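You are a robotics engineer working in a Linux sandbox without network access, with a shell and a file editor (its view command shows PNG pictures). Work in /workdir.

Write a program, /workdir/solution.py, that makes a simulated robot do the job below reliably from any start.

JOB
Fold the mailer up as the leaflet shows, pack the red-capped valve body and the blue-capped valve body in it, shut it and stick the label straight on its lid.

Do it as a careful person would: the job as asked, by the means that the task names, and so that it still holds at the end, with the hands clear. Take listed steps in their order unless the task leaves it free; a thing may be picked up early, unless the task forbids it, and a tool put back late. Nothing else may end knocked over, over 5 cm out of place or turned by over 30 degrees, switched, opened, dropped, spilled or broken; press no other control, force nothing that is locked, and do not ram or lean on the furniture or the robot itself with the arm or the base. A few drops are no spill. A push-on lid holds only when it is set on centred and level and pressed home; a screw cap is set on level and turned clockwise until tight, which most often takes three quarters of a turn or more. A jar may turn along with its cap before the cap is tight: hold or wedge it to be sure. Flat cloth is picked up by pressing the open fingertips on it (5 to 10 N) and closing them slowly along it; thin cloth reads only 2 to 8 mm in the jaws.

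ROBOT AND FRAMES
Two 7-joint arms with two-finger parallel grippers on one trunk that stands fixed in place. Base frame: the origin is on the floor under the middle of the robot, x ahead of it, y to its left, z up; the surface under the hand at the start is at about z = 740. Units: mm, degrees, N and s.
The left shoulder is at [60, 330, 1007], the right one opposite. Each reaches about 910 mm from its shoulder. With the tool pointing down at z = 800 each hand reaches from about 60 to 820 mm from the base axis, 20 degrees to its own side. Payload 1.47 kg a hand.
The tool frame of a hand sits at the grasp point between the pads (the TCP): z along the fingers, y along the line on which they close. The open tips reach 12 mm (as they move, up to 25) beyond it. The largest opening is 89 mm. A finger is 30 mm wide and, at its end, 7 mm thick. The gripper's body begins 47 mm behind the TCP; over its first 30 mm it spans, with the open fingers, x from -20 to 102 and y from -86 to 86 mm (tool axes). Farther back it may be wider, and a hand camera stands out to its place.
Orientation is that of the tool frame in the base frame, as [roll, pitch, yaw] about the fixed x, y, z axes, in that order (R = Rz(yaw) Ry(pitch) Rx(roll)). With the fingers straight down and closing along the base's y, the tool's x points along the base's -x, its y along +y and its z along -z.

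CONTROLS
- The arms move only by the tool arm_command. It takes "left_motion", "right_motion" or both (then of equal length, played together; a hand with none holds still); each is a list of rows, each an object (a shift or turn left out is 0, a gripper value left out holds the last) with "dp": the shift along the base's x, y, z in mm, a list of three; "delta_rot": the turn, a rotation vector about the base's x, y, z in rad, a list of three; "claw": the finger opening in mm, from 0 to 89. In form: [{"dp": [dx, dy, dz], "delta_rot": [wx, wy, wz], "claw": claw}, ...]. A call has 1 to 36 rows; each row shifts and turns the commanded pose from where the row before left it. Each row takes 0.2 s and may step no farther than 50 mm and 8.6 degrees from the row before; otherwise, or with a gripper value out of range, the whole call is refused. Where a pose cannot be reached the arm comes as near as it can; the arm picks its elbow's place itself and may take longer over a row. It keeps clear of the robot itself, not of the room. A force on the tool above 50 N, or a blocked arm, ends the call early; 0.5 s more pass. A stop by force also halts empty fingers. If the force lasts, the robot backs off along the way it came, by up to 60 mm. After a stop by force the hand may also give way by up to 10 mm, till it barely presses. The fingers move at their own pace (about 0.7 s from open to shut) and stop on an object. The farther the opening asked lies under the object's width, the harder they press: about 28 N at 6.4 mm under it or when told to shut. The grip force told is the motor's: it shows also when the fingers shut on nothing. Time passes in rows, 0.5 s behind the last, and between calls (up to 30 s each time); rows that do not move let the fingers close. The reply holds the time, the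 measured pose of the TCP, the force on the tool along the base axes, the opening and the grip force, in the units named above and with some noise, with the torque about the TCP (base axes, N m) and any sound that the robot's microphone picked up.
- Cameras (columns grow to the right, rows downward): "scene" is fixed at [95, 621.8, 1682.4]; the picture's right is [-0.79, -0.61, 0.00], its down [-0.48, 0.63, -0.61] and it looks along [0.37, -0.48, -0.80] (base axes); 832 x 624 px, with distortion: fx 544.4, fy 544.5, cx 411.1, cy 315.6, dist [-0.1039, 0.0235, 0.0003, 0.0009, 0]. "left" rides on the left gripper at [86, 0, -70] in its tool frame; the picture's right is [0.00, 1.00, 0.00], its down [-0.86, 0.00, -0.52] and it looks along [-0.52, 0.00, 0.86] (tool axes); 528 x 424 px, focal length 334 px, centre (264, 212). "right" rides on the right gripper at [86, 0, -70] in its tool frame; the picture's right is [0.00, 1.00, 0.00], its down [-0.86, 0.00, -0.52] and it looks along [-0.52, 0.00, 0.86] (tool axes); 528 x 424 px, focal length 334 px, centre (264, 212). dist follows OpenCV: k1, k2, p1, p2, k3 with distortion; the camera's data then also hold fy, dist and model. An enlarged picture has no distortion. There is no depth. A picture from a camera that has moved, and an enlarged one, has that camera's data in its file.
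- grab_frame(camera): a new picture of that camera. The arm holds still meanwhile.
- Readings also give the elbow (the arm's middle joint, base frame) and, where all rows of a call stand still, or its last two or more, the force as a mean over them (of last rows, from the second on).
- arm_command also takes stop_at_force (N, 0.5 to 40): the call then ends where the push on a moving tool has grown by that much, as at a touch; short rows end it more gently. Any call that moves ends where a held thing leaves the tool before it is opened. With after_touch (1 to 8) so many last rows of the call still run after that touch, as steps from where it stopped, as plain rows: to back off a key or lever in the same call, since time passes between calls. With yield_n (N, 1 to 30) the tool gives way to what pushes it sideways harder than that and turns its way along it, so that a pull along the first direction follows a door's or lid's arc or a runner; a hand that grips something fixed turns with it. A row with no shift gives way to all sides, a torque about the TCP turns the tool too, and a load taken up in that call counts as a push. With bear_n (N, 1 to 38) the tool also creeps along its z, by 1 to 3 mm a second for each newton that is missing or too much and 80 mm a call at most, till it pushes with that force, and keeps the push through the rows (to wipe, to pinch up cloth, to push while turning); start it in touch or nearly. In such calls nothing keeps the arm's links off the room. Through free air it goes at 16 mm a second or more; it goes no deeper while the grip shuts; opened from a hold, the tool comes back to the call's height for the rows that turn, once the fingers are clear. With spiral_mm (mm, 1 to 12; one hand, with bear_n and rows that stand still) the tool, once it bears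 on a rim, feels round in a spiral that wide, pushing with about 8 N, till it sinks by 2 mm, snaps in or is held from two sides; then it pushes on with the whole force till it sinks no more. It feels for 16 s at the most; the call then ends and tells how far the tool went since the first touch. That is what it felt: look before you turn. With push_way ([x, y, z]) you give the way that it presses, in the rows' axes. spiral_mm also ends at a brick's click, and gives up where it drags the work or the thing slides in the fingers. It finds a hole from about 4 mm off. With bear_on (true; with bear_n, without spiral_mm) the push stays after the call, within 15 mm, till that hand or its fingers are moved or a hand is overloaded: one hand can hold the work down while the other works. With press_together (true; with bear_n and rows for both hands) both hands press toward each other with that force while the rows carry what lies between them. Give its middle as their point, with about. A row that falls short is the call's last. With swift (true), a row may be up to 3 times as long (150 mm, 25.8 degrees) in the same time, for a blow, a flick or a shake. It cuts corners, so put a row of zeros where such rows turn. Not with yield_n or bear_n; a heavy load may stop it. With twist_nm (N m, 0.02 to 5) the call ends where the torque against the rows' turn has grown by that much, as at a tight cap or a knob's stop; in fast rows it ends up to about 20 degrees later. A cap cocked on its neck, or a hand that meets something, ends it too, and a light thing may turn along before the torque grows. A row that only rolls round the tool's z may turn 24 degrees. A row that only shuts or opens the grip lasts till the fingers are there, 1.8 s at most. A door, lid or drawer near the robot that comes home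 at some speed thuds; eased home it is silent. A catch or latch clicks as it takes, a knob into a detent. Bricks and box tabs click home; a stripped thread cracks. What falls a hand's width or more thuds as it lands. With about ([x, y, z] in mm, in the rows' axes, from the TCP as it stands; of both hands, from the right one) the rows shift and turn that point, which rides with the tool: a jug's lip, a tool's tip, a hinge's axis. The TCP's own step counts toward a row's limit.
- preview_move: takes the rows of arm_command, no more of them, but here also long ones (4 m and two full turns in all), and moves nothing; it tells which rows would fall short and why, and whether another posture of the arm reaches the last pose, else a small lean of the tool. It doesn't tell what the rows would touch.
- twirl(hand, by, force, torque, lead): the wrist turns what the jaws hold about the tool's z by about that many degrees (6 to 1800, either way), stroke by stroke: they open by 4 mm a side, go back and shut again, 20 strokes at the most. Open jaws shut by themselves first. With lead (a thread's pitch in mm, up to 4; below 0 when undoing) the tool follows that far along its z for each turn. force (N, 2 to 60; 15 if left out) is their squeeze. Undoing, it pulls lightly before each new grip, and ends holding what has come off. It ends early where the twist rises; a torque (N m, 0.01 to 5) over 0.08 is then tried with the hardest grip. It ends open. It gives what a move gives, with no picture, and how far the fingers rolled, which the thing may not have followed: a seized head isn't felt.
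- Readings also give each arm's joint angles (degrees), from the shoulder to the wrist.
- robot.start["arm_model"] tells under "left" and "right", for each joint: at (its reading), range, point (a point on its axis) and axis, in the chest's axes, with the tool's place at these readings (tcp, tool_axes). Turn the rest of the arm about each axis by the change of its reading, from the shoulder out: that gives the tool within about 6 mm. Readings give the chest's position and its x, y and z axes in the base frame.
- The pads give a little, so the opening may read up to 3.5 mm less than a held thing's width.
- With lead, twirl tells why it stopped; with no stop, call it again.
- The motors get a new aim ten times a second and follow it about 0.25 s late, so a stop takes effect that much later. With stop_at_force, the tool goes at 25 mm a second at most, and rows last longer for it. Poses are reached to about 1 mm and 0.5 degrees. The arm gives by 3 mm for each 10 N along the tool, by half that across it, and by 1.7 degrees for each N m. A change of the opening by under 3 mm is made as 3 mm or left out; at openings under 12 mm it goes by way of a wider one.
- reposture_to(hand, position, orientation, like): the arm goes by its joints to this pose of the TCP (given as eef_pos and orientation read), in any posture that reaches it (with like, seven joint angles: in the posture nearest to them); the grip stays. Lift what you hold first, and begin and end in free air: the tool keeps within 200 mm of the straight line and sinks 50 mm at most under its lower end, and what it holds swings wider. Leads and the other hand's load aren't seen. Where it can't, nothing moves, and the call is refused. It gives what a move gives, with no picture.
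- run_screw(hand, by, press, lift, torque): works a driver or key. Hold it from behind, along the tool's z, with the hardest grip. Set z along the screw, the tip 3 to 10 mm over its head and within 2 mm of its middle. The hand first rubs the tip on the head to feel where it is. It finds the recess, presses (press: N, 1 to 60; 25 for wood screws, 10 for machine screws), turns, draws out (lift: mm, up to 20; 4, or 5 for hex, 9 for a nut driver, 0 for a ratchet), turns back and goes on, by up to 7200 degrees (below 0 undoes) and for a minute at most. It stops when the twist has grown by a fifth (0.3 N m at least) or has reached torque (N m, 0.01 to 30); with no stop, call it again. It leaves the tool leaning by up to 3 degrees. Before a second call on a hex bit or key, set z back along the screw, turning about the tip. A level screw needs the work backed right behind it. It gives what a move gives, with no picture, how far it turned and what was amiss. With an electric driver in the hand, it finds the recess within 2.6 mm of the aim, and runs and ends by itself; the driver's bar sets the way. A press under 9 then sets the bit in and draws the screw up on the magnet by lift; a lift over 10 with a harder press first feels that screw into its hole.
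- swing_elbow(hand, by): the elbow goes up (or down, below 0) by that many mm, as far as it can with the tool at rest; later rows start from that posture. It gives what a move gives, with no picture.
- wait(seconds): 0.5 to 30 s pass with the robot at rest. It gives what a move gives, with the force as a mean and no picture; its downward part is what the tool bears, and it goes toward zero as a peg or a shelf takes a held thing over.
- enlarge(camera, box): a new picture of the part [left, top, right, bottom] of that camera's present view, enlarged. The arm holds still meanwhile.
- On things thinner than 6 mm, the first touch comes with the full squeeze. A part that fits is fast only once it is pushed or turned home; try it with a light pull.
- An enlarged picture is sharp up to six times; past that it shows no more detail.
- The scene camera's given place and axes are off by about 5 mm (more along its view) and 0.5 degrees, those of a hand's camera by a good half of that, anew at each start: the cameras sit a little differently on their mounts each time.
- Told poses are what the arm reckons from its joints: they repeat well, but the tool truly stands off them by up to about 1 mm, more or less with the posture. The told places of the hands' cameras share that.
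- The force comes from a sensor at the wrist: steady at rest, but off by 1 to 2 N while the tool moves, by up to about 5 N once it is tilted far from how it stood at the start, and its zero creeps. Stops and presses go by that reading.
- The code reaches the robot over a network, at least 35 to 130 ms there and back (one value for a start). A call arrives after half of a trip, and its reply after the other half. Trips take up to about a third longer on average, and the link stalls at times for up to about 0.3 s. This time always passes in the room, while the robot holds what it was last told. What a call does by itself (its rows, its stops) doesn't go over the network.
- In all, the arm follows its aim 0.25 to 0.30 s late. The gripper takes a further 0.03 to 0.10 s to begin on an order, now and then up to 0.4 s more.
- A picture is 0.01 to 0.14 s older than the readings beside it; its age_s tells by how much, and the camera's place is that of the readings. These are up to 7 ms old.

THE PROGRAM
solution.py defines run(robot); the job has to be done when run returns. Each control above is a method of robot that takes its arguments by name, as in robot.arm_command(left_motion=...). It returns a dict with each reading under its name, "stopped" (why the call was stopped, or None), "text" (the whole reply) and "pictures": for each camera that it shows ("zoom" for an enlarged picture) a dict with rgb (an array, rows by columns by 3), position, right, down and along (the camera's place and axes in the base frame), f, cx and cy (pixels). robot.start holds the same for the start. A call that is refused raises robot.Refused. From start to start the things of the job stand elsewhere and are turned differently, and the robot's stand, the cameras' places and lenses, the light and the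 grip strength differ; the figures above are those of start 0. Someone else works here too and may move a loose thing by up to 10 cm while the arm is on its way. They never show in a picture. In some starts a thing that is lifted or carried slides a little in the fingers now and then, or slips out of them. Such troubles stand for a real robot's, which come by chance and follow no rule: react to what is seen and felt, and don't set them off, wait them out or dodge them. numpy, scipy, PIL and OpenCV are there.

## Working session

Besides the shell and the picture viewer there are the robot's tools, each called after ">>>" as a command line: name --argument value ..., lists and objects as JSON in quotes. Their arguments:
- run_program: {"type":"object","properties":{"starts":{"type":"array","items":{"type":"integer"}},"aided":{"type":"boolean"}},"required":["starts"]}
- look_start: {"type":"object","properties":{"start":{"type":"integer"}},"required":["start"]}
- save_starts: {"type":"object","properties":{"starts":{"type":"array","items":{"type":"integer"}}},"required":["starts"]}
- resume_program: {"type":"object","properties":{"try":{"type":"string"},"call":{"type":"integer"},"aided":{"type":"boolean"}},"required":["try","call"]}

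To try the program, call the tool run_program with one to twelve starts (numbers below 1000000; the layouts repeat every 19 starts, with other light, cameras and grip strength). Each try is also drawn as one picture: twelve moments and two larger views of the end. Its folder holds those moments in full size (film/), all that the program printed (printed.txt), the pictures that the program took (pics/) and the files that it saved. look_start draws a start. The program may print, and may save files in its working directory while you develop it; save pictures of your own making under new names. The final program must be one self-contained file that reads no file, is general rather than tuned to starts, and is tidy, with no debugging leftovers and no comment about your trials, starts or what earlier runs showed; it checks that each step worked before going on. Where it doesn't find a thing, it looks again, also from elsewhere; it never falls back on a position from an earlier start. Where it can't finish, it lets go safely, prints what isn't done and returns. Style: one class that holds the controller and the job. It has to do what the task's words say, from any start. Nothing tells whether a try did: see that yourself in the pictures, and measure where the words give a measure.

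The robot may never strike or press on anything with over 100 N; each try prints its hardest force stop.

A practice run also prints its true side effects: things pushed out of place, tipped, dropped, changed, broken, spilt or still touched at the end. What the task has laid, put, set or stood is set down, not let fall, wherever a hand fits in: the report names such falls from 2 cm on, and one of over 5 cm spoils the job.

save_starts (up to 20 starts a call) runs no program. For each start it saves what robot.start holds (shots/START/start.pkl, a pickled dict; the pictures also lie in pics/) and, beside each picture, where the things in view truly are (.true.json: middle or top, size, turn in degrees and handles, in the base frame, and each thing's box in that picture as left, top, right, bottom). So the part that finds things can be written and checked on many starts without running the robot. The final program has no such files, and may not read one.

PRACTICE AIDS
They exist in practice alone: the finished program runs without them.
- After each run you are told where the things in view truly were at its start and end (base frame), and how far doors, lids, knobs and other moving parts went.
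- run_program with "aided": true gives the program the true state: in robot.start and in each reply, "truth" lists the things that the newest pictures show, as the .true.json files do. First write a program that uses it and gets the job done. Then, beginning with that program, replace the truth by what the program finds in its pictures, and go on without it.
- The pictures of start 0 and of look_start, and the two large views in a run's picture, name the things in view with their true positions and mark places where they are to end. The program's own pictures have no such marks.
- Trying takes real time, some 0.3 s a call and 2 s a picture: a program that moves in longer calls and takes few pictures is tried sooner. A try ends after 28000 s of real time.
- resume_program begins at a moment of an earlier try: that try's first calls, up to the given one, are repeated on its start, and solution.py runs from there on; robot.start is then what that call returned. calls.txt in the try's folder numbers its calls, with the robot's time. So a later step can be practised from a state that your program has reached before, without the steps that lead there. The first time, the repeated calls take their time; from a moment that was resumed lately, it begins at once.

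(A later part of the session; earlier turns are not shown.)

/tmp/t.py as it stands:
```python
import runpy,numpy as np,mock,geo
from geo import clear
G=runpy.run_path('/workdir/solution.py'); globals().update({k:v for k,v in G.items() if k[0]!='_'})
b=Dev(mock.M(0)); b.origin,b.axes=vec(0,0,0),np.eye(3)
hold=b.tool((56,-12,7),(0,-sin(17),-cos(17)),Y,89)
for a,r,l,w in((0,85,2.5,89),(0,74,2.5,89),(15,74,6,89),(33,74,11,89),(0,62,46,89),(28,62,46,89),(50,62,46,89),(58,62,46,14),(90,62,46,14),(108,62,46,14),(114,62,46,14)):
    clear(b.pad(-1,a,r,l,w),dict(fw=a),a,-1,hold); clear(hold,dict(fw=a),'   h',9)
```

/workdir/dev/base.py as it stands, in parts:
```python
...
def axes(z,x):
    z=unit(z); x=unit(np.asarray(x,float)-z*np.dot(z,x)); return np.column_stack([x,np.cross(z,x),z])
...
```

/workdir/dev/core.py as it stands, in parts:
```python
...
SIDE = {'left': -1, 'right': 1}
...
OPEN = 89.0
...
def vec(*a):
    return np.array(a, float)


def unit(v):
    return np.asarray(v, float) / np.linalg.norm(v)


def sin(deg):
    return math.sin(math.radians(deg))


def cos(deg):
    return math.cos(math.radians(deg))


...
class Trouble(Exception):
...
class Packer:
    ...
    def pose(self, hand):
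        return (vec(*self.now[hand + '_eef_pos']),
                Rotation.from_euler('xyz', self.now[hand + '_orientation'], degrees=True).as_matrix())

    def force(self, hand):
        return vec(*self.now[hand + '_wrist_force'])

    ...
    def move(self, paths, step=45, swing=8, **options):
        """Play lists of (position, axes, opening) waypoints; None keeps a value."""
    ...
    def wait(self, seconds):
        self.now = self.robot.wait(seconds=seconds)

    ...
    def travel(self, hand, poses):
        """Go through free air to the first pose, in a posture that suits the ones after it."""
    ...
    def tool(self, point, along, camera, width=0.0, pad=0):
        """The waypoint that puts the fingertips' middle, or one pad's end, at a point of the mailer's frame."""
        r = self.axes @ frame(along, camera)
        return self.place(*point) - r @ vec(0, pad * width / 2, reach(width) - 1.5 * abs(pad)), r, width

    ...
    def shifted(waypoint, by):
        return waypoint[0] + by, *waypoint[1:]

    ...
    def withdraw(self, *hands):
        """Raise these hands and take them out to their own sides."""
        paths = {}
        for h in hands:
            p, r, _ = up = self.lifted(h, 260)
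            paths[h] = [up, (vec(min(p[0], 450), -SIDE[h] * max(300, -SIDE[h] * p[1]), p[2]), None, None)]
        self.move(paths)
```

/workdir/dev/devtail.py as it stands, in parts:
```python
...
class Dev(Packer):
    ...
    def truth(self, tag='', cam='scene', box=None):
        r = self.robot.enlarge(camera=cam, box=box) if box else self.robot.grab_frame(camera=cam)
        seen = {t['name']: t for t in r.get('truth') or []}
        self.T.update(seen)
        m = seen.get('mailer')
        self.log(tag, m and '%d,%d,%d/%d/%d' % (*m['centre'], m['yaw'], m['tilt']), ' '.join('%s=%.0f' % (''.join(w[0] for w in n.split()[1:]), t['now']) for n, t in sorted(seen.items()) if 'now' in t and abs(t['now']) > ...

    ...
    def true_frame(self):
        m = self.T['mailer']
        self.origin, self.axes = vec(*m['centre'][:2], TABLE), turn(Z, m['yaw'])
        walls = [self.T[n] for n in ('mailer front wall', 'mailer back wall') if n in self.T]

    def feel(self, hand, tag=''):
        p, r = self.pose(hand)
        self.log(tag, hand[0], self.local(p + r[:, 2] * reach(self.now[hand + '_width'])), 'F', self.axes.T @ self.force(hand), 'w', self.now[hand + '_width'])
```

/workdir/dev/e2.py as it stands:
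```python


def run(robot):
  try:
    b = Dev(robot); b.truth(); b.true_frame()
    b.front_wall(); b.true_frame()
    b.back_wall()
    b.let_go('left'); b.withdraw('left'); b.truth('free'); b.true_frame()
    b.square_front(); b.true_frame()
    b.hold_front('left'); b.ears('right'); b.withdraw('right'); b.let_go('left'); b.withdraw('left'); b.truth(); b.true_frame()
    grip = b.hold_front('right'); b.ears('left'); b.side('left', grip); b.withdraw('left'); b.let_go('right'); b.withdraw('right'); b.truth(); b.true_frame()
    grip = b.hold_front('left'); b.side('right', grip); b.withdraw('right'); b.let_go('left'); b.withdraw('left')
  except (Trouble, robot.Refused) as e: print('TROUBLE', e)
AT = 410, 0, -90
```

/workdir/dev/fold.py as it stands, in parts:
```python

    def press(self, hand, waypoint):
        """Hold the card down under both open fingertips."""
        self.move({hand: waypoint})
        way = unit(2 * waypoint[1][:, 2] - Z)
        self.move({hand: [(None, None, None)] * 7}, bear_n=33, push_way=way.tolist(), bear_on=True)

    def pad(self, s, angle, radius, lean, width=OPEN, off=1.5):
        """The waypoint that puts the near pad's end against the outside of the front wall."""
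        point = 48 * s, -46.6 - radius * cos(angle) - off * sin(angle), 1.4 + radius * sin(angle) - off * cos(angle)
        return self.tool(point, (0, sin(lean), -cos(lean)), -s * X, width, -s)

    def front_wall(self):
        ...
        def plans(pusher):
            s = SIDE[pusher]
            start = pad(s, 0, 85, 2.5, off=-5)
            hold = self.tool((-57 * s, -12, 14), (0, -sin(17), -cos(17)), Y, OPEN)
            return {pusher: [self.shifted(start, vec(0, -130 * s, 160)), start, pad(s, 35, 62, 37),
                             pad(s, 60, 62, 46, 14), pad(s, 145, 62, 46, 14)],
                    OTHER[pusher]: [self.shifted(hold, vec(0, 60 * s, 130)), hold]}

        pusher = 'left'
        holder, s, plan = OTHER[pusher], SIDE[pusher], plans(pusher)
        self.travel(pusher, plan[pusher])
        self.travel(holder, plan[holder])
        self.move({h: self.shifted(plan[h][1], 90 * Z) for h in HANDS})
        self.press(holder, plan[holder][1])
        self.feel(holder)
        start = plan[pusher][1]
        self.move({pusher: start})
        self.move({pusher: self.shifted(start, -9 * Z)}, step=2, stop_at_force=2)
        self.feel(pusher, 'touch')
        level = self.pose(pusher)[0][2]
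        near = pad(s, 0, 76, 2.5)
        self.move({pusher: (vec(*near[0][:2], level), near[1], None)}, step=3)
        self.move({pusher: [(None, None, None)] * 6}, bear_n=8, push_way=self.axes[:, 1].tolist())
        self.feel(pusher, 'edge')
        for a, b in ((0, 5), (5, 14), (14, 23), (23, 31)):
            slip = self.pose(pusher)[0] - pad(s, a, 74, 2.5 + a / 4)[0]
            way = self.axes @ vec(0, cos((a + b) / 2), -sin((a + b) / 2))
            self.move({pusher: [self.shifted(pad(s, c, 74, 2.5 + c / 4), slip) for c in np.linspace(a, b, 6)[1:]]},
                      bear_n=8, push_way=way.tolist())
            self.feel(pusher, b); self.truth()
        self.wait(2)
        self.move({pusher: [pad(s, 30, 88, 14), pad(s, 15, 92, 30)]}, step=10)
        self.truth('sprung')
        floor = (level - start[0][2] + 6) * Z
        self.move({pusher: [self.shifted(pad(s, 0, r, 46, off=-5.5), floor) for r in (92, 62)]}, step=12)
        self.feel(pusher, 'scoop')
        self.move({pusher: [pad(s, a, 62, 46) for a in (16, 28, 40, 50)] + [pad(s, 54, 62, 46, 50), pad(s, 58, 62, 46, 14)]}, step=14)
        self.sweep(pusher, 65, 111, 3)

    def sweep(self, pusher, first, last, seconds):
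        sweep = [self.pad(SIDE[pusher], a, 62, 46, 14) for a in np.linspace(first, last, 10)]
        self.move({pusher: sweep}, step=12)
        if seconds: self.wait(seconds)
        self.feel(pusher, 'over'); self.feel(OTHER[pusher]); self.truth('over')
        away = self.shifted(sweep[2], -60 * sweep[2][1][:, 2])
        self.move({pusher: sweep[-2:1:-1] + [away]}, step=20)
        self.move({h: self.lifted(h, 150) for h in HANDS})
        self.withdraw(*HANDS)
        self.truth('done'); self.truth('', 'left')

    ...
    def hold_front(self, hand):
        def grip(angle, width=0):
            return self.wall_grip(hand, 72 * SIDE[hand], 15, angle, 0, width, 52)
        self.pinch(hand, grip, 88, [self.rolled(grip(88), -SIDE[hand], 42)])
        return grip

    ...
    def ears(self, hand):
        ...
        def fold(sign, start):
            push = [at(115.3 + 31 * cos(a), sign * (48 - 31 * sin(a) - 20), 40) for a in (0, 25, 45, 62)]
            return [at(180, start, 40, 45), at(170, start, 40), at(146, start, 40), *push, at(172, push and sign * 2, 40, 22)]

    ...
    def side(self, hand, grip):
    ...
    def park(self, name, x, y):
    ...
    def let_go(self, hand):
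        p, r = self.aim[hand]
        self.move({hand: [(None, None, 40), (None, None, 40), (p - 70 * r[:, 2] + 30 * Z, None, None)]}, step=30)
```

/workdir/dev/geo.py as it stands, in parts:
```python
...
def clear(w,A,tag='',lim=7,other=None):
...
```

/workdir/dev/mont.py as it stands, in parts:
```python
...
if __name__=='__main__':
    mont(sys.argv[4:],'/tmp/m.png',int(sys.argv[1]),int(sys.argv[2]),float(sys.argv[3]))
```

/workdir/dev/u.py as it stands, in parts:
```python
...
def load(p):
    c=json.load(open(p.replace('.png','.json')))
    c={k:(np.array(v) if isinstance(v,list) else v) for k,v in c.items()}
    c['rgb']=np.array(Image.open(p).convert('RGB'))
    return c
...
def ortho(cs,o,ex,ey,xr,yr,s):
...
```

```bash
cd /workdir; python3 - <<'E'
s=open('/workdir/dev/fold.py').read()
s=s.replace("hold = self.tool((-57 * s, -12, 14)","hold = self.tool((-42 * s, -12, 14)")
s=s.replace("point = 48 * s,","point = 63 * s,")
a=s.index("        start = plan[pusher][1]\n        self.move({pusher: start})"); b=s.index("        self.truth('sprung')")
s=s[:a]+'''        start = plan[pusher][1]
        for attempt in range(4):
            self.move({pusher: [self.shifted(start, 25 * Z), start]}, step=20)
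            self.move({pusher: self.shifted(start, -9 * Z)}, step=2, stop_at_force=2)
            self.feel(pusher, 'touch')
            level = self.pose(pusher)[0][2]
            near = pad(s, 0, 77, 2.5)
            self.move({pusher: (vec(*near[0][:2], level), near[1], None)}, step=3)
            self.move({pusher: [(None, None, None)] * 6}, bear_n=8, push_way=self.axes[:, 1].tolist())
            self.feel(pusher, 'edge')
            self.move({pusher: (self.aim[pusher][0] - 6 * Z, None, None)}, step=3)
            self.feel(pusher, 'down')
            slip = self.pose(pusher)[0] - pad(s, 0, 74, 2.5)[0]
            for a, b in ((0, 10), (10, 21), (21, 32)):
                way = self.axes @ vec(0, cos((a + b) / 2), -sin((a + b) / 2))
                base = self.aim[pusher][0] - self.pose(pusher)[0]
                base = (base @ way) * way + self.pose(pusher)[0] - pad(s, a, 74, 2.5 + a)[0]
                self.move({pusher: [self.shifted(pad(s, c, 74, 2.5 + c), base) for c in np.linspace(a, b, 4)[1:]]},
                          bear_n=9, push_way=way.tolist())
                self.feel(pusher, b); self.truth()
                if self.force(pusher) @ way > -3: break
            else:
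                break
            self.move({pusher: self.shifted(start, 40 * Z)}, step=20)
        else:
            raise Trouble('no lift')
        self.wait(2)
        self.move({pusher: [pad(s, 25, 88, 36), pad(s, 12, 92, 42)]}, step=10)
'''+s[b:]
open('/workdir/dev/fold.py','w').write(s)
s=open('/workdir/dev/core.py').read()
s=s.replace("vec(min(p[0], 450),","vec(np.clip(p[0], 400, 450),")
open('/workdir/dev/core.py','w').write(s)
E
dev/mk core.py fold.py devtail.py const.py e2.py
```

```text
(no output)
```

>>> resume_program --try "036_start0" --call 18 --aided true

```text
start 0: the program ran to its end; ended at 84 s after 47 calls; force stops 0; side effects: fo box is still touched; picture: runs/038_start0/film.png
truly, at the start (base frame, mm): mailer middle [433.0, -18.0, 741.0], turned -91.0 degrees; red-capped valve body middle [501.0, 235.0, 767.0], turned 120.0 degrees; mailer inside top [437.0, -18.0, 743.0], turned -91.0 degrees; blue-capped valve body middle [385.0, 436.0, 767.0], turned 178.0 degrees; label middle [450.0, -371.0, 815.0], turned -93.0 degrees; mailer left inner wall middle [438.0, 209.0, 741.0], turned to -0.0 degrees (shut 90.0, open 0.0); mailer left wall top middle [437.0, 169.0, 741.0], turned to -0.0 degrees (shut 90.0, open 0.0); mailer right outer wall middle [429.0, -164.0, 741.0], turned to -0.0 degrees (shut 90.0, open 0.0); mailer left outer wall middle [436.0, 128.0, 741.0], turned to -0.0 degrees (shut 90.0, open 0.0); mailer right back ear middle [512.0, -145.0, 741.0], turned to 0.0 degrees (shut 90.0, open 0.0); mailer right wall top middle [428.0, -204.0, 741.0], turned to 0.0 degrees (shut 90.0, open 0.0); mailer left front ear middle [353.0, 110.0, 741.0], turned to -0.0 degrees (shut 90.0, open 0.0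); mailer right front ear middle [347.0, -141.0, 741.0], turned to -0.0 degrees (shut 90.0, open 0.0); mailer right inner wall middle [427.0, -244.0, 741.0], turned to 0.0 degrees (shut 90.0, open 0.0); mailer left back ear middle [518.0, 106.0, 741.0], turned to 0.0 degrees (shut 90.0, open 0.0); mailer back wall middle [517.0, -20.0, 741.0], turned to -0.0 degrees (shut 90.0, open 0.0)
truly, at the end (base frame, mm): mailer middle [436.0, -3.0, 741.0], turned -99.0 degrees; red-capped valve body middle [511.0, 429.0, 767.0], turned 112.0 degrees; mailer inside top [440.0, -4.0, 743.0], turned -99.0 degrees; blue-capped valve body middle [385.0, 436.0, 767.0], turned 178.0 degrees; label middle [450.0, -371.0, 815.0], turned -93.0 degrees; mailer front wall middle [353.0, 10.0, 742.0], turned to 1.1 degrees (shut 90.0, open 0.0); mailer left front ear middle [375.0, 133.0, 742.0], turned to 0.0 degrees (shut 90.0, open 0.0); mailer right outer wall middle [413.0, -148.0, 742.0], turned to 0.0 degrees (shut 90.0, open 0.0); mailer right front ear middle [335.0, -114.0, 742.0], turned to 0.0 degrees (shut 90.0, open 0.0); mailer back wall middle [519.0, -17.0, 742.0], turned to 0.1 degrees (shut 90.0, open 0.0); mailer left outer wall middle [459.0, 141.0, 742.0], turned to 0.2 degrees (shut 90.0, open 0.0); mailer lid middle [600.0, -30.0, 742.0], turned to -0.1 degrees (shut 90.0, open 0.0); mailer left wall top middle [466.0, 181.0, 742.0], turned to -0.0 degrees (shut 90.0, open 0.0); mailer right lid wing middle [579.0, -152.0, 742.0], turned to 0.1 degrees (shut 90.0, open 0.0); mailer left back ear middle [537.0, 107.0, 742.0], turned to 0.0 degrees (shut 90.0, open 0.0); mailer left inner wall middle [472.0, 220.0, 742.0], turned to 0.0 degrees (shut 90.0, open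 0.0)
truly, parts that move: mailer left inner wall turns from 90 (shut) to 0 (open) degrees: -0 at the start, -0 to -0 on the way, 0 at the end; mailer left wall top turns from 90 (shut) to 0 (open) degrees: -0 at the start, -0 to -0 on the way, -0 at the end; mailer right outer wall turns from 90 (shut) to 0 (open) degrees: -0 at the start, -0 to 0.1 on the way, 0 at the end; mailer left outer wall turns from 90 (shut) to 0 (open) degrees: -0 at the start, -0 to 0.3 on the way, 0.2 at the end; mailer right back ear turns from 90 (shut) to 0 (open) degrees: 0 at the start, 0 to 0 on the way, 0 at the end; mailer right wall top turns from 90 (shut) to 0 (open) degrees: 0 at the start, 0 to 0 on the way, -0 at the end; mailer left front ear turns from 90 (shut) to 0 (open) degrees: -0 at the start, -0 to -0 on the way, 0 at the end; mailer right front ear turns from 90 (shut) to 0 (open) degrees: -0 at the start, -0 to -0 on the way, 0 at the end
31 419,-8,742/-92/0
31 travel left 23 [39.9 -31.7 -11.3 154.1 -8.7 55.1 -57.1]
34 travel right 25 [27. 5.4 0.9 121.2 8.9 68.5 25.5]
42 r [40.4 -12.6 5.5] F [8.3 -8.3 35.6] w 89.5
45 touch l [-62.6 -88. 2.3] F [0.2 0.2 -0.2] w 88.9
48 edge l [-64. -74.1 1.4] F [-1.1 -5.8 2.5] w 88.9
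49 down l [-64. -73.9 1.1] F [-4. -10.4 15.2] w 89.1
50 10 l [-64.7 -69.2 21.4] F [-0.2 -1.5 -1.6] w 88.9
50 424,-7,741/-94/0
54 touch l [-61.5 -84.4 2.7] F [0.1 -0.1 0. ] w 88.9
57 edge l [-63.3 -69.8 1.8] F [0.1 -7. 1.6] w 88.9
58 down l [-63.3 -69.8 1.1] F [-4.2 -11.7 15.5] w 89.1
59 10 l [-64.7 -66.1 20.6] F [-1.5 -5.9 -2.1] w 88.9
59 427,-6,741/-95/0 fw=8
60 21 l [-63.7 -56.4 42.8] F [-0.6 -0.5 -1.5] w 88.9
60 427,-6,741/-95/0
64 touch l [-62. -87.6 2. ] F [0.1 0.4 0. ] w 88.9
67 edge l [-63. -66.2 1.6] F [-0.8 -6.4 2. ] w 88.9
68 down l [-63. -66. 1.1] F [-3.9 -10. 16.4] w 89.1
69 10 l [-64.7 -63.5 19.6] F [-0.5 -7.6 -2. ] w 89.1
69 429,-5,741/-96/0 fw=8
71 21 l [-64. -53.9 42. ] F [-0.2 -0.5 -1.5] w 88.9
71 431,-4,741/-97/0
75 touch l [-62.5 -87.2 2.4] F [-0.1 0.1 0. ] w 88.9
78 edge l [-62.8 -61.1 1.8] F [1.6 -3.3 0.7] w 88.9
79 down l [-62.7 -61.2 1.2] F [-3.5 -6.3 14.8] w 89.1
80 10 l [-64. -59. 19.9] F [-0.7 -7.2 -2.1] w 89.1
80 433,-4,741/-98/0 fw=8
81 21 l [-65. -55.2 39.3] F [-4.2 -9.5 -2.7] w 89.1
81 436,-4,741/-99/0 fw=15
82 32 l [-63.1 -43.6 59.7] F [-1.1 -1. -2.1] w 88.9
82 436,-3,741/-99/0 fw=1
TROUBLE no lift
```

```bash
cd /workdir; dev/p 140 | grep -v travel | head -130
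```

```text
(no output)
```

```bash
cd /workdir; python3 - <<'E'
s=open('/workdir/dev/fold.py').read()
s=s.replace("hold = self.tool((-42 * s, -12, 14)","hold = self.tool((-2 * s, 22, 14)")
s=s.replace("point = 63 * s,","point = 42 * s,")
s=s.replace("""            self.move({pusher: (self.aim[pusher][0] - 6 * Z, None, None)}, step=3)
            self.feel(pusher, 'down')
            slip = self.pose(pusher)[0] - pad(s, 0, 74, 2.5)[0]
""","")
s=s.replace("[(None, None, None)] * 6}, bear_n=8, push_way=self.axes[:, 1]","[(None, None, None)] * 7}, bear_n=13, push_way=self.axes[:, 1]")
s=s.replace("bear_n=9, push_way=way","bear_n=16, push_way=way")
s=s.replace("pad(s, a, 74, 2.5 + a)","pad(s, a, 74, 2.5 + .7 * a)").replace("pad(s, c, 74, 2.5 + c)","pad(s, c, 74, 2.5 + .7 * c)")
s=s.replace("pad(s, 25, 88, 36), pad(s, 12, 92, 42)","pad(s, 27, 88, 28), pad(s, 12, 92, 40)")
s=s.replace("self.sweep(pusher, 65, 111, 3)","self.sweep(pusher, 65, 132, 0)")
open('/workdir/dev/fold.py','w').write(s)
E
dev/mk core.py fold.py devtail.py const.py e2.py; sed -i 's/(56,-12,7)/(2,22,7)/; s/(114,62,46,14)/(132,62,46,14)/; s/(15,74,6,89),(33,74,11,89)/(10,74,9.5,89),(21,74,17,89),(33,74,25,89)/' /tmp/t.py; dev/g /tmp/t.py | paste - - | cut -c1-120
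```

```text
0 table(pad+:-2) hands(knuck-:27)	   h floor(pad+:0 pad-:0) table(pad+:3)
0 table(pad+:-2) hands(knuck-:16)	   h floor(pad+:0 pad-:0) table(pad+:3)
10 hands(knuck-:16)	   h floor(pad+:0 pad-:0) table(pad+:3)
21 hands(knuck-:28)	   h floor(pad+:0 pad-:0) table(pad+:3)
33 hands(fing-:30)	   h floor(pad+:0 pad-:0) table(pad+:3)
0 table(pad+:-6) hands(fing-:57)	   h floor(pad+:0 pad-:0) table(pad+:3)
28 hands(pad-:38)	   h floor(pad+:0 pad-:0) table(pad+:3)
50 hands(pad-:21)	   h floor(pad+:0 pad-:0) table(pad+:3)
58 hands(fing-:79)	   h floor(pad+:0 pad-:0) table(pad+:3)
90 hands(fing-:46)	   h floor(pad+:0 pad-:0) table(pad+:3)
108 hands(fing-:33)	   h floor(pad+:0 pad-:0) table(pad+:3)
132 hands(pad-:14)	   h floor(pad+:0 pad-:0) table(pad+:3)
```

>>> resume_program --try "036_start0" --call 18 --aided true

```text
start 0: the program ran to its end; ended at 51 s after 14 calls; force stops 1, the hardest at 50 N; side effects: fo box is still touched; picture: runs/039_start0/film.png
truly, at the start (base frame, mm): mailer middle [433.0, -18.0, 741.0], turned -91.0 degrees; red-capped valve body middle [501.0, 235.0, 767.0], turned 120.0 degrees; mailer inside top [437.0, -18.0, 743.0], turned -91.0 degrees; blue-capped valve body middle [385.0, 436.0, 767.0], turned 178.0 degrees; label middle [450.0, -371.0, 815.0], turned -93.0 degrees; mailer left inner wall middle [438.0, 209.0, 741.0], turned to -0.0 degrees (shut 90.0, open 0.0); mailer left wall top middle [437.0, 169.0, 741.0], turned to -0.0 degrees (shut 90.0, open 0.0); mailer right outer wall middle [429.0, -164.0, 741.0], turned to -0.0 degrees (shut 90.0, open 0.0); mailer left outer wall middle [436.0, 128.0, 741.0], turned to -0.0 degrees (shut 90.0, open 0.0); mailer right back ear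 middle [512.0, -145.0, 741.0], turned to 0.0 degrees (shut 90.0, open 0.0); mailer right wall top middle [428.0, -204.0, 741.0], turned to 0.0 degrees (shut 90.0, open 0.0); mailer left front ear middle [353.0, 110.0, 741.0], turned to -0.0 degrees (shut 90.0, open 0.0); mailer right front ear middle [347.0, -141.0, 741.0], turned to -0.0 degrees (shut 90.0, open 0.0); mailer right inner wall middle [427.0, -244.0, 741.0], turned to 0.0 degrees (shut 90.0, open 0.0); mailer left back ear middle [518.0, 106.0, 741.0], turned to 0.0 degrees (shut 90.0, open 0.0); mailer back wall middle [517.0, -20.0, 741.0], turned to -0.0 degrees (shut 90.0, open 0.0)
truly, at the end (base frame, mm): mailer middle [432.0, -6.0, 741.0], turned -94.0 degrees; red-capped valve body middle [511.0, 429.0, 767.0], turned 112.0 degrees; mailer inside top [436.0, -6.0, 743.0], turned -94.0 degrees; blue-capped valve body middle [385.0, 436.0, 767.0], turned 178.0 degrees; label middle [450.0, -371.0, 815.0], turned -93.0 degrees; mailer front wall middle [348.0, 0.0, 742.0], turned to 0.2 degrees (shut 90.0, open 0.0); mailer back wall middle [516.0, -11.0, 742.0], turned to 0.0 degrees (shut 90.0, open 0.0); mailer left front ear middle [358.0, 125.0, 742.0], turned to 0.0 degrees (shut 90.0, open 0.0); mailer left outer wall middle [442.0, 140.0, 742.0], turned to 0.3 degrees (shut 90.0, open 0.0); mailer left back ear middle [523.0, 114.0, 742.0], turned to 0.5 degrees (shut 90.0, open 0.0); mailer right outer wall middle [422.0, -151.0, 742.0], turned to 0.2 degrees (shut 90.0, open 0.0); mailer lid middle [598.0, -17.0, 742.0], turned to -0.1 degrees (shut 90.0, open 0.0); mailer right front ear middle [341.0, -125.0, 742.0], turned to 0.0 degrees (shut 90.0, open 0.0); mailer left wall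 top middle [445.0, 181.0, 742.0], turned to -0.2 degrees (shut 90.0, open 0.0); mailer left lid wing middle [605.0, 107.0, 742.0], turned to 0.0 degrees (shut 90.0, open 0.0); mailer left inner wall middle [447.0, 221.0, 742.0], turned to -0.2 degrees (shut 90.0, open 0.0)
truly, parts that move: mailer left inner wall turns from 90 (shut) to 0 (open) degrees: -0 at the start, -0.2 to -0 on the way, -0.2 at the end; mailer left wall top turns from 90 (shut) to 0 (open) degrees: -0 at the start, -0.2 to -0 on the way, -0.2 at the end; mailer right outer wall turns from 90 (shut) to 0 (open) degrees: -0 at the start, -0 to 0.3 on the way, 0.2 at the end; mailer left outer wall turns from 90 (shut) to 0 (open) degrees: -0 at the start, -0 to 0.5 on the way, 0.3 at the end; mailer right back ear turns from 90 (shut) to 0 (open) degrees: 0 at the start, 0 to 0.1 on the way, 0.1 at the end; mailer right wall top turns from 90 (shut) to 0 (open) degrees: 0 at the start, 0 to 0 on the way, -0 at the end; mailer left front ear turns from 90 (shut) to 0 (open) degrees: -0 at the start, -0 to -0 on the way, 0 at the end; mailer right front ear turns from 90 (shut) to 0 (open) degrees: -0 at the start, -0 to -0 on the way, 0 at the end
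31 419,-8,742/-92/0
31 travel left 24 [42.2 -29.2 -10.2 152.5 -7.7 54.4 -54.4]
34 travel right 24 [28.5 14.3 1.4 109.6 9.1 70.8 27.8]
42 r [0.5 21.5 6. ] F [9.4 -8. 36.8] w 89.5
45 touch l [-41.1 -87.8 2.3] F [0.1 -0.2 -0.3] w 88.9
48 edge l [-43.9 -73.4 1.3] F [-2.7 -12.7 4.2] w 89.1
50 10 l [-45.6 -69.3 16.7] F [-3.9 -13.3 -0.8] w 89.1
50 425,-6,741/-93/0 fw=7
51 stopped in row 3 (right hand): the force on the tool passed its limit at 50 N (the readings are from after the stop); the commande
TROUBLE force
```

```bash
cd /workdir; dev/p 140 | grep -v travel | head -130
```

```text
(no output)
```

```bash
cd /workdir; cat > /tmp/e.py <<'E'
from u import *
out=[]
for s in range(19):
    cs=[load(f'shots/{s}/pics/000_{c}.png') for c in ('scene','left','right')]
    im=ortho(cs,[0,0,740],[0,-1,0],[-1,0,0],(-600,600),(-900,-50),.3)
    for x in (200,300,400): im[int((900-x)*.3),::4]=(255,255,0)
    cv2.putText(im,str(s),(3,18),0,.6,(255,255,255),2)
    out.append(im)
out.append(out[0]*0)
Image.fromarray(np.vstack([np.hstack(out[i:i+4]) for i in range(0,20,4)])).save('/tmp/m.png')
E
dev/g /tmp/e.py
```

```text
(no output)
```

View /tmp/m.png

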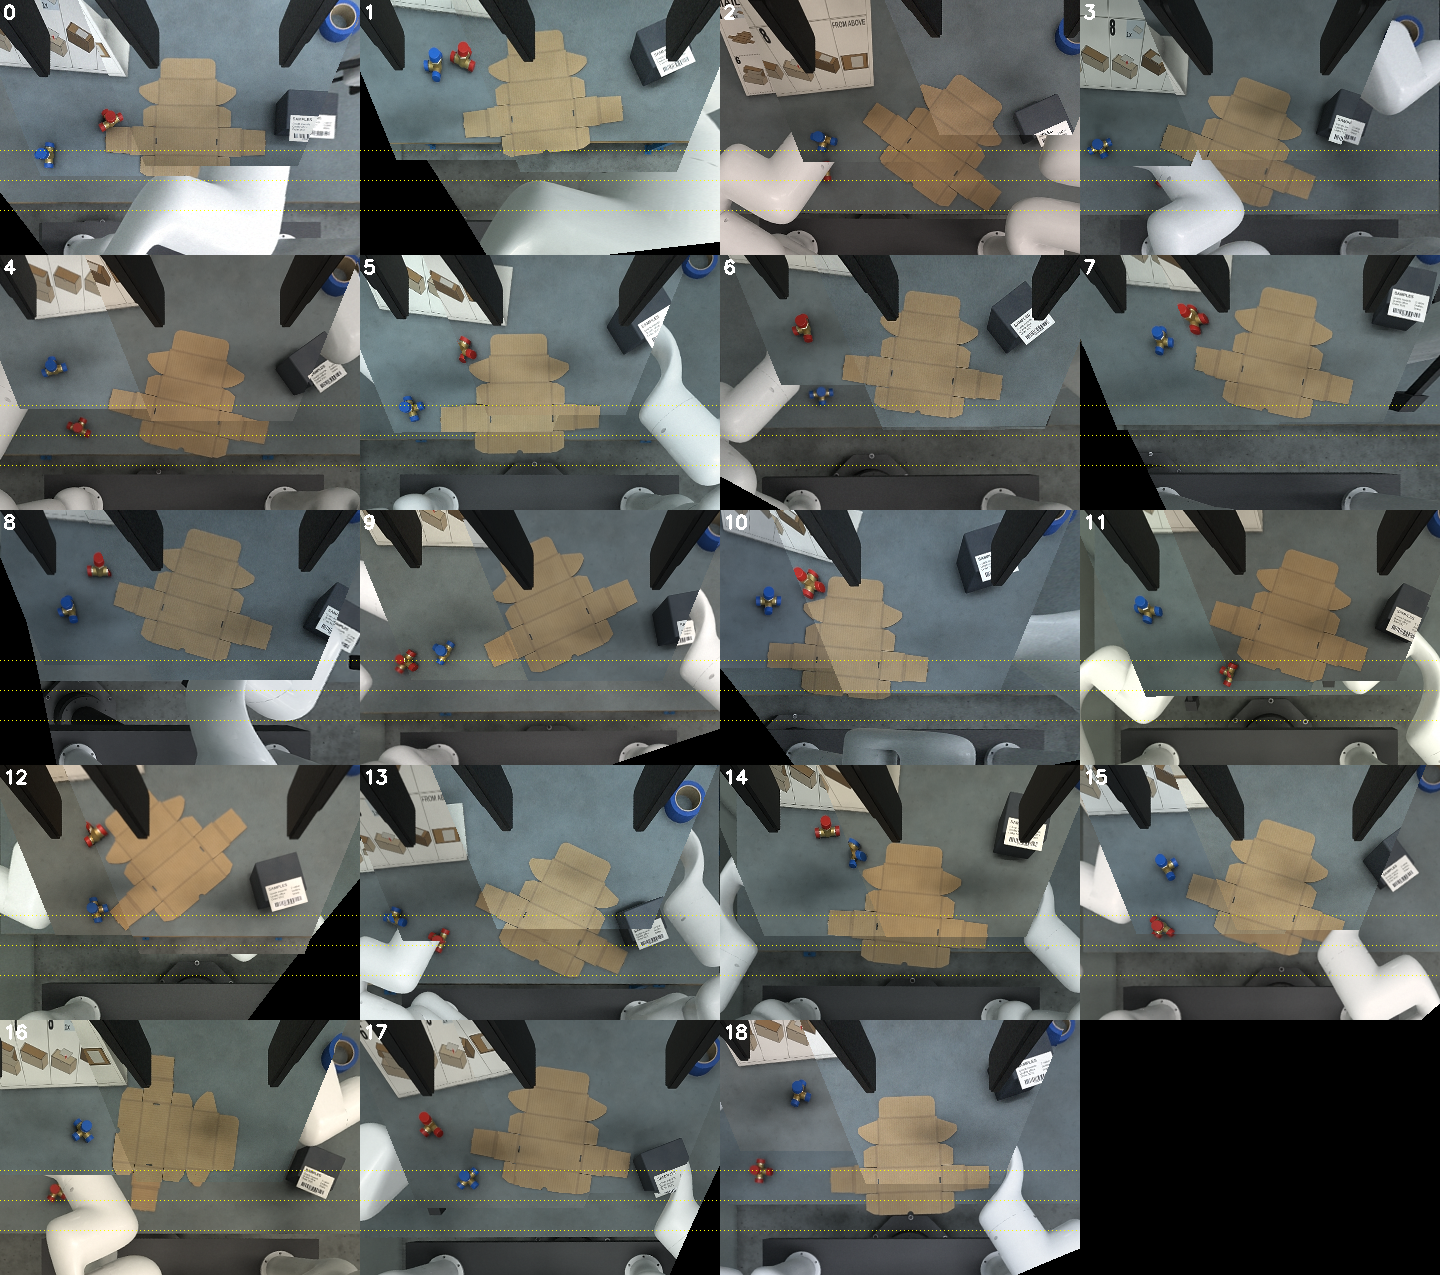

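View /workdir/shots/6/pics/000_scene.png

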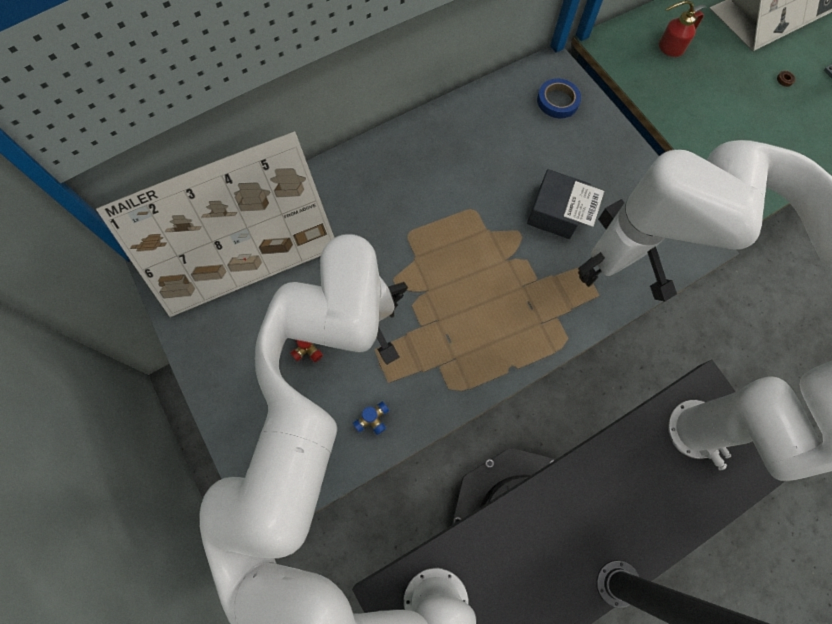

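```bash
cd /workdir; python3 - <<'E'
s=open('/workdir/dev/fold.py').read()
a=s.index("    def press(self"); b=s.index("    def sweep(self")
s=s[:a]+'''    def press(self, hand, waypoint, force=33):
        """Hold the card down under the fingertips."""
        self.move({hand: waypoint})
        home = unit(vec(60, -330 * SIDE[hand], waypoint[0][2]) - waypoint[0])
        way = unit(.3 * home + .6 * waypoint[1][:, 2] - .4 * Z)
        self.move({hand: [(None, None, None)] * 7}, bear_n=force, push_way=way.tolist(), bear_on=True)

    def pad(self, s, angle, radius, lean, width=20, off=1.5):
        """The waypoint that puts the near pad's end against the outside of the front wall."""
        point = 32 * s, -46.6 - radius * cos(angle) - off * sin(angle), 1.4 + radius * sin(angle) - off * cos(angle)
        return self.tool(point, (0, sin(lean), -cos(lean)), -s * X, width, -s)

    def front_wall(self):
        pusher, holder, s = 'left', 'right', -1

        def pad(*a, **k):
            return self.pad(s, *a, **k)

        def edge(angle, radius=74, off=1.5):
            return pad(angle, radius, 9 + .6 * angle, 26, off)

        start = edge(0, 85, -6)
        hold = self.tool((32 * s, -2, 14), (0, -sin(17), -cos(17)), Y, OPEN)
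        self.travel(pusher, [self.shifted(start, vec(0, -130 * s, 160)), start, pad(35, 62, 46), pad(100, 62, 46)])
        self.travel(holder, [self.shifted(hold, vec(0, 90 * s, 130)), hold])
        self.move({pusher: self.shifted(start, 50 * Z), holder: self.shifted(hold, 90 * Z)})
        self.press(holder, hold)
        self.feel(holder)
        for attempt in range(4):
            self.move({pusher: [self.shifted(start, 25 * Z), start]}, step=20)
            self.move({pusher: self.shifted(start, -9 * Z)}, step=2, stop_at_force=2)
            self.feel(pusher, 'touch')
            level = self.pose(pusher)[0][2]
            near = edge(0, 77)
            self.move({pusher: (vec(*near[0][:2], level), near[1], None)}, step=3)
            self.move({pusher: [(None, None, None)] * 7}, bear_n=12, push_way=self.axes[:, 1].tolist())
            self.feel(pusher, 'edge'); self.feel(holder)
            for a, b in ((0, 10), (10, 21), (21, 32)):
                way = self.axes @ vec(0, cos((a + b) / 2), -sin((a + b) / 2))
                base = self.aim[pusher][0] - self.pose(pusher)[0]
                base = (base @ way) * way + self.pose(pusher)[0] - edge(a)[0]
                self.move({pusher: [self.shifted(edge(c), base) for c in np.linspace(a, b, 5)[1:]]},
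                          bear_n=14, push_way=way.tolist())
                self.feel(pusher, b); self.feel(holder); self.truth('', 'left')
                if self.force(pusher) @ way > -3: break
            else:
                break
            self.move({pusher: self.shifted(start, 40 * Z)}, step=20)
        else:
            raise Trouble('no lift')
        self.wait(2)
        self.move({pusher: [pad(27, 88, 30, 26), pad(12, 92, 42, 40)]}, step=10)
        self.truth('sprung')
        floor = (level - start[0][2] + 6) * Z
        self.move({pusher: [self.shifted(pad(0, r, 46, 40, off=-5.5), floor) for r in (92, 62)]}, step=12)
        self.feel(pusher, 'scoop')
        self.move({pusher: [pad(a, 62, 46, w) for a, w in ((16, 40), (28, 40), (40, 30), (50, 20), (58, 14))]}, step=14)
        self.sweep(pusher, 62, 100, 4)

'''+s[b:]
open('/workdir/dev/fold.py','w').write(s)
E
cat > /tmp/t.py <<'E'
import runpy,numpy as np,mock,geo
from geo import clear
G=runpy.run_path('/workdir/solution.py'); globals().update({k:v for k,v in G.items() if k[0]!='_'})
b=Dev(mock.M(0)); b.origin,b.axes=vec(0,0,0),np.eye(3)
hold=b.tool((-32,-2,7),(0,-sin(17),-cos(17)),Y,89)
for a,r,l,w in((0,74,9,26),(10,74,15,26),(32,74,28,26),(13,62,46,40),(28,62,46,40),(50,62,46,20),(90,62,46,14),(100,62,46,14),(108,62,46,14)):
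    clear(b.pad(-1,a,r,l,w),dict(fw=a),a,2,hold); clear(hold,dict(fw=a),'   h',9)
E
dev/mk core.py fold.py devtail.py const.py e2.py; dev/g /tmp/t.py | paste - - | cut -c1-150
```

```text
0 fw(pad-:0 pad+:0) table(pad+:-3) hands(knuck-:43)	   h floor(pad+:0 pad-:0) table(pad+:3)
10 fw(pad+:1) hands(knuck-:41)	   h floor(pad+:0 pad-:0) table(pad+:3)
32 fw(pad+:1) hands(knuck-:54)	   h floor(pad+:0 pad-:0) table(pad+:3)
13 fw(pad+:0 fing+:1) hands(pad-:72)	   h floor(pad+:0 pad-:0) table(pad+:3)
28 fw(pad+:0) hands(fing-:62)	   h floor(pad+:0 pad-:0) table(pad+:3)
50 fw(pad+:0) hands(fing-:59)	   h floor(pad+:0 pad-:0) table(pad+:3)
90 fw(pad+:0) hands(fing-:25)	   h floor(pad+:0 pad-:0) table(pad+:3)
100 fw(pad+:0) hands(fing-:17)	   h floor(pad+:0 pad-:0) table(pad+:3)
108 fw(pad+:0 pad-:2) hands(fing-:10)	   h floor(pad+:0 pad-:0) table(pad+:3)
```

```bash
cd /workdir; sed -i 's/return pad(angle, radius, 9 + .6 \* angle, 26, off)/return pad(angle, radius, 4.5 + .6 * angle, 44, off)/; s/pad(27, 88, 30, 26), pad(12, 92, 42, 40)/pad(27, 88, 28, 44), pad(12, 92, 42, 44)/; s/pad(0, r, 46, 40, off=-5.5)/pad(0, r, 46, 44, off=-5.5)/; s/((16, 40), (28, 40), (40, 30)/((16, 44), (28, 44), (40, 30)/; s/self.sweep(pusher, 62, 100, 4)/self.sweep(pusher, 62, 103, 4)/' dev/fold.py; dev/mk core.py fold.py devtail.py const.py e2.py
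```

```text
(no output)
```

>>> resume_program --try "036_start0" --call 18 --aided true

```text
start 0: the program ran to its end; ended at 158 s after 76 calls; force stops 0; side effects: none; picture: runs/040_start0/film.png
truly, at the start (base frame, mm): mailer middle [433.0, -18.0, 741.0], turned -91.0 degrees; red-capped valve body middle [501.0, 235.0, 767.0], turned 120.0 degrees; mailer inside top [437.0, -18.0, 743.0], turned -91.0 degrees; blue-capped valve body middle [385.0, 436.0, 767.0], turned 178.0 degrees; label middle [450.0, -371.0, 815.0], turned -93.0 degrees; mailer left inner wall middle [438.0, 209.0, 741.0], turned to -0.0 degrees (shut 90.0, open 0.0); mailer left wall top middle [437.0, 169.0, 741.0], turned to -0.0 degrees (shut 90.0, open 0.0); mailer right outer wall middle [429.0, -164.0, 741.0], turned to -0.0 degrees (shut 90.0, open 0.0); mailer left outer wall middle [436.0, 128.0, 741.0], turned to -0.0 degrees (shut 90.0, open 0.0); mailer right back ear middle [512.0, -145.0, 741.0], turned to 0.0 degrees (shut 90.0, open 0.0); mailer right wall top middle [428.0, -204.0, 741.0], turned to 0.0 degrees (shut 90.0, open 0.0); mailer left front ear middle [353.0, 110.0, 741.0], turned to -0.0 degrees (shut 90.0, open 0.0); mailer right front ear middle [347.0, -141.0, 741.0], turned to -0.0 degrees (shut 90.0, open 0.0); mailer right inner wall middle [427.0, -244.0, 741.0], turned to 0.0 degrees (shut 90.0, open 0.0); mailer left back ear middle [518.0, 106.0, 741.0], turned to 0.0 degrees (shut 90.0, open 0.0); mailer back wall middle [517.0, -20.0, 741.0], turned to -0.0 degrees (shut 90.0, open 0.0)
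truly, at the end (base frame, mm): mailer middle [471.0, 0.0, 742.0], turned -75.0 degrees; red-capped valve body middle [511.0, 429.0, 767.0], turned 112.0 degrees; blue-capped valve body middle [385.0, 436.0, 767.0], turned 178.0 degrees; label middle [450.0, -371.0, 815.0], turned -93.0 degrees; mailer left front ear middle [372.0, 103.0, 769.0], turned to 0.0 degrees (shut 90.0, open 0.0); mailer front wall middle [403.0, -18.0, 770.0], turned to 49.0 degrees (shut 90.0, open 0.0); mailer left outer wall middle [435.0, 141.0, 742.0], turned to 0.1 degrees (shut 90.0, open 0.0); mailer left back ear middle [504.0, 138.0, 771.0], turned to 0.3 degrees (shut 90.0, open 0.0); mailer left wall top middle [425.0, 180.0, 742.0], turned to -1.3 degrees (shut 90.0, open 0.0); mailer back wall middle [537.0, 16.0, 773.0], turned to 56.2 degrees (shut 90.0, open 0.0); mailer left lid wing middle [549.0, 148.0, 840.0], turned to 0.4 degrees (shut 90.0, open 0.0); mailer left inner wall middle [415.0, 219.0, 742.0], turned to 1.2 degrees (shut 90.0, open 0.0); mailer lid middle [581.0, 28.0, 841.0], turned to 0.0 degrees (shut 90.0, open 0.0); mailer tuck flap middle [623.0, 39.0, 907.0], turned to 0.0 degrees (shut 90.0, open 0.0); mailer right back ear middle [567.0, -105.0, 771.0], turned to 0.1 degrees (shut 90.0, open 0.0); label feeder middle [498.0, -374.0, 777.0], turned -93.0 degrees
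truly, parts that move: mailer left inner wall turns from 90 (shut) to 0 (open) degrees: -0 at the start, -0 to 6 on the way, 1.2 at the end; mailer left wall top turns from 90 (shut) to 0 (open) degrees: -0 at the start, -2.1 to -0 on the way, -1.3 at the end; mailer right outer wall turns from 90 (shut) to 0 (open) degrees: -0 at the start, -0.2 to 0.5 on the way, 0.3 at the end; mailer left outer wall turns from 90 (shut) to 0 (open) degrees: -0 at the start, -0.8 to 0.6 on the way, 0.1 at the end; mailer right back ear turns from 90 (shut) to 0 (open) degrees: 0 at the start, 0 to 0.1 on the way, 0.1 at the end; mailer right wall top turns from 90 (shut) to 0 (open) degrees: 0 at the start, -0.1 to 0 on the way, 0 at the end; mailer left front ear turns from 90 (shut) to 0 (open) degrees: -0 at the start, -0 to -0 on the way, 0 at the end; mailer right front ear turns from 90 (shut) to 0 (open) degrees: -0 at the start, -0 to -0 on the way, 0 at the end
31 419,-8,742/-92/0
31 travel left 24 [46.3 -35.3 -9.4 154.9 -9.7 56.8 -48.5]
34 travel right 24 [30.3 11.2 1.4 113.9 9.7 69.5 29.1]
42 r [-30.2 -4.9 5.7] F [4.8 -0.9 36.9] w 89.1
45 touch l [-31.6 -109.9 2. ] F [0.2 0. 0. ] w 44.0
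48 edge l [-32.5 -98. 1.9] F [0.4 -11.7 3.7] w 46.4
48 r [-30.2 -4.8 5.6] F [4.7 -0.5 36.2] w 89.1
49 10 l [-33.6 -95.9 15.2] F [-0.7 -14. -0.6] w 46.4
49 r [-30.5 -4.2 5.5] F [3.3 0.4 35.6] w 89.1
49 420,-7,741/-92/0 fw=8
51 21 l [-33.7 -91.9 30.3] F [-1.4 -16.6 0.3] w 47.3
51 r [-30.7 -3. 5.4] F [3. 2. 35.] w 89.1
51 421,-7,741/-92/0 fw=18
52 32 l [-33.7 -86.6 46. ] F [-3.4 -18.5 3.7] w 47.5
52 r [-30.6 -2.8 5.4] F [2.7 2. 34.7] w 89.1
52 421,-7,741/-92/0 fw=29
57 sprung 422,-7,741/-92/0 fw=10
59 scoop l [-32.2 -92.1 21.1] F [-1. -2. -3.1] w 44.4
67 over l [-32. -28.5 66.2] F [-1.3 -4. -1.7] w 13.6
67 r [-30.4 -2.5 5.5] F [3. 1.9 34.9] w 89.5
67 over 422,-7,741/-92/0 fw=101
72 SHORT right [-8.1 -5.6 -10.9] [34.0, 19.2, 6.6, 106.1, 10.0, 67.7, 37.9]
74 done 417,-9,742/-92/0
74 417,-9,742/-92/0
74 travel left -5 [31.8 -33.6 -8.3 168.8 63.2 30.3 -126.6]
83 pinch l [-74. -44.8 62.6] F [0. 2.4 15.3] w 4.4
83 travel right 24 [-0.6 37.3 1.4 87.9 35.3 63.2 -24.2]
91 pin r [50.1 252.2 2.7] F [7.9 -10.1 23.8] w 0.0
93 l [-78.3 8.1 120.8] F [-3.7 -7.2 2.9] w 3.5
93 438,-5,787/-91/25 bw=11 fw=94
96 l [-79.2 95.7 141.4] F [-6.4 -3.6 8.5] w 4.0
96 477,-5,788/-91/87 bw=87 fw=42
98 l [-79.7 141.7 126.5] F [-7.4 0.4 14.9] w 6.8
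98 495,-6,786/-91/110 bw=110 fw=32
99 l [-80.1 169.8 85.7] F [-10.5 4.4 14.6] w 16.7
99 501,-6,783/-91/119 bw=118 fw=60
99 r [48.7 255.1 2.7] F [5.9 -5.2 24.7] w 0.0
105 pitched 501,-6,783/-91/119 bw=118 fw=60
115 down 422,-12,742/-92/0 bw=57 fw=89
124 free 418,-7,741/-92/0
124 travel left 24 [14.1 -10.5 -1. 144.3 20.7 45.1 -93.5]
131 travel right 23 [69.5 -13. 6.1 156.7 -66.7 48.3 39.7]
144 over r [32.7 13. 35.1] F [-0.4 -1.6 -0.2] w 14.3
144 l [-206.4 -1. 3.9] F [-3.7 -3.9 35.4] w 90.0
144 over 485,3,745/-74/4 bw=56 fw=48 liw=2 lwt=-2
151 done 471,0,742/-75/0 liw=1 lwt=-1
151 471,0,742/-75/0 liw=1 lwt=-1
151 travel left 18 [32. -14.4 1.5 144.2 14.2 38.4 -52. ]
158 pinch l [-71.8 -48.5 54.3] F [-0. -0.5 -0.3] w 0.0
TROUBLE no wall
```

```bash
cd /workdir; dev/p 140 | grep -v travel | head -130
```

```text
31 419,-8,742/-92/0
42 r [-30.2 -4.9 5.7] F [4.8 -0.9 36.9] w 89.1
45 touch l [-31.6 -109.9 2. ] F [0.2 0. 0. ] w 44.0
48 edge l [-32.5 -98. 1.9] F [0.4 -11.7 3.7] w 46.4
48 r [-30.2 -4.8 5.6] F
```

```bash
cd /workdir; grep -n -E "^(9[0-9]|10[0-3]) " runs/035_start0/calls.txt | cut -c1-60; cat > dev/e3.py <<'E'


def run(robot):
  try:
    b = Dev(robot); b.withdraw('left'); b.truth(); b.truth('', 'left'); b.true_frame()
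    b.park('red-capped valve body', 510, 430); b.withdraw('left'); b.truth(); b.true_frame()
    b.hold_front('left'); b.ears('right'); b.withdraw('right'); b.let_go('left'); b.withdraw('left'); b.truth(); b.true_frame()
    grip = b.hold_front('right'); b.ears('left'); b.side('left', grip); b.withdraw('left'); b.let_go('right'); b.withdraw('right'); b.truth(); b.true_frame()
    grip = b.hold_front('left'); b.side('right', grip); b.withdraw('right'); b.let_go('left'); b.withdraw('left')
  except (Trouble, robot.Refused) as e: print('TROUBLE', e)
E
dev/mk core.py fold.py devtail.py const.py e3.py
```

```text
90:90 133.5 s arm_command
91:91 135.6 s arm_command
92:92 138.7 s reposture_to
93:93 142.7 s arm_command
94:94 142.8 s enlarge
95:95 146.0 s arm_command
96:96 146.1 s enlarge
97:97 148.8 s arm_command
98:98 148.8 s enlarge
99:99 149.9 s arm_command
100:100 149.9 s enlarge
101:101 151.1 s arm_command
102:102 151.1 s enlarge
103:103 155.7 s wait
```

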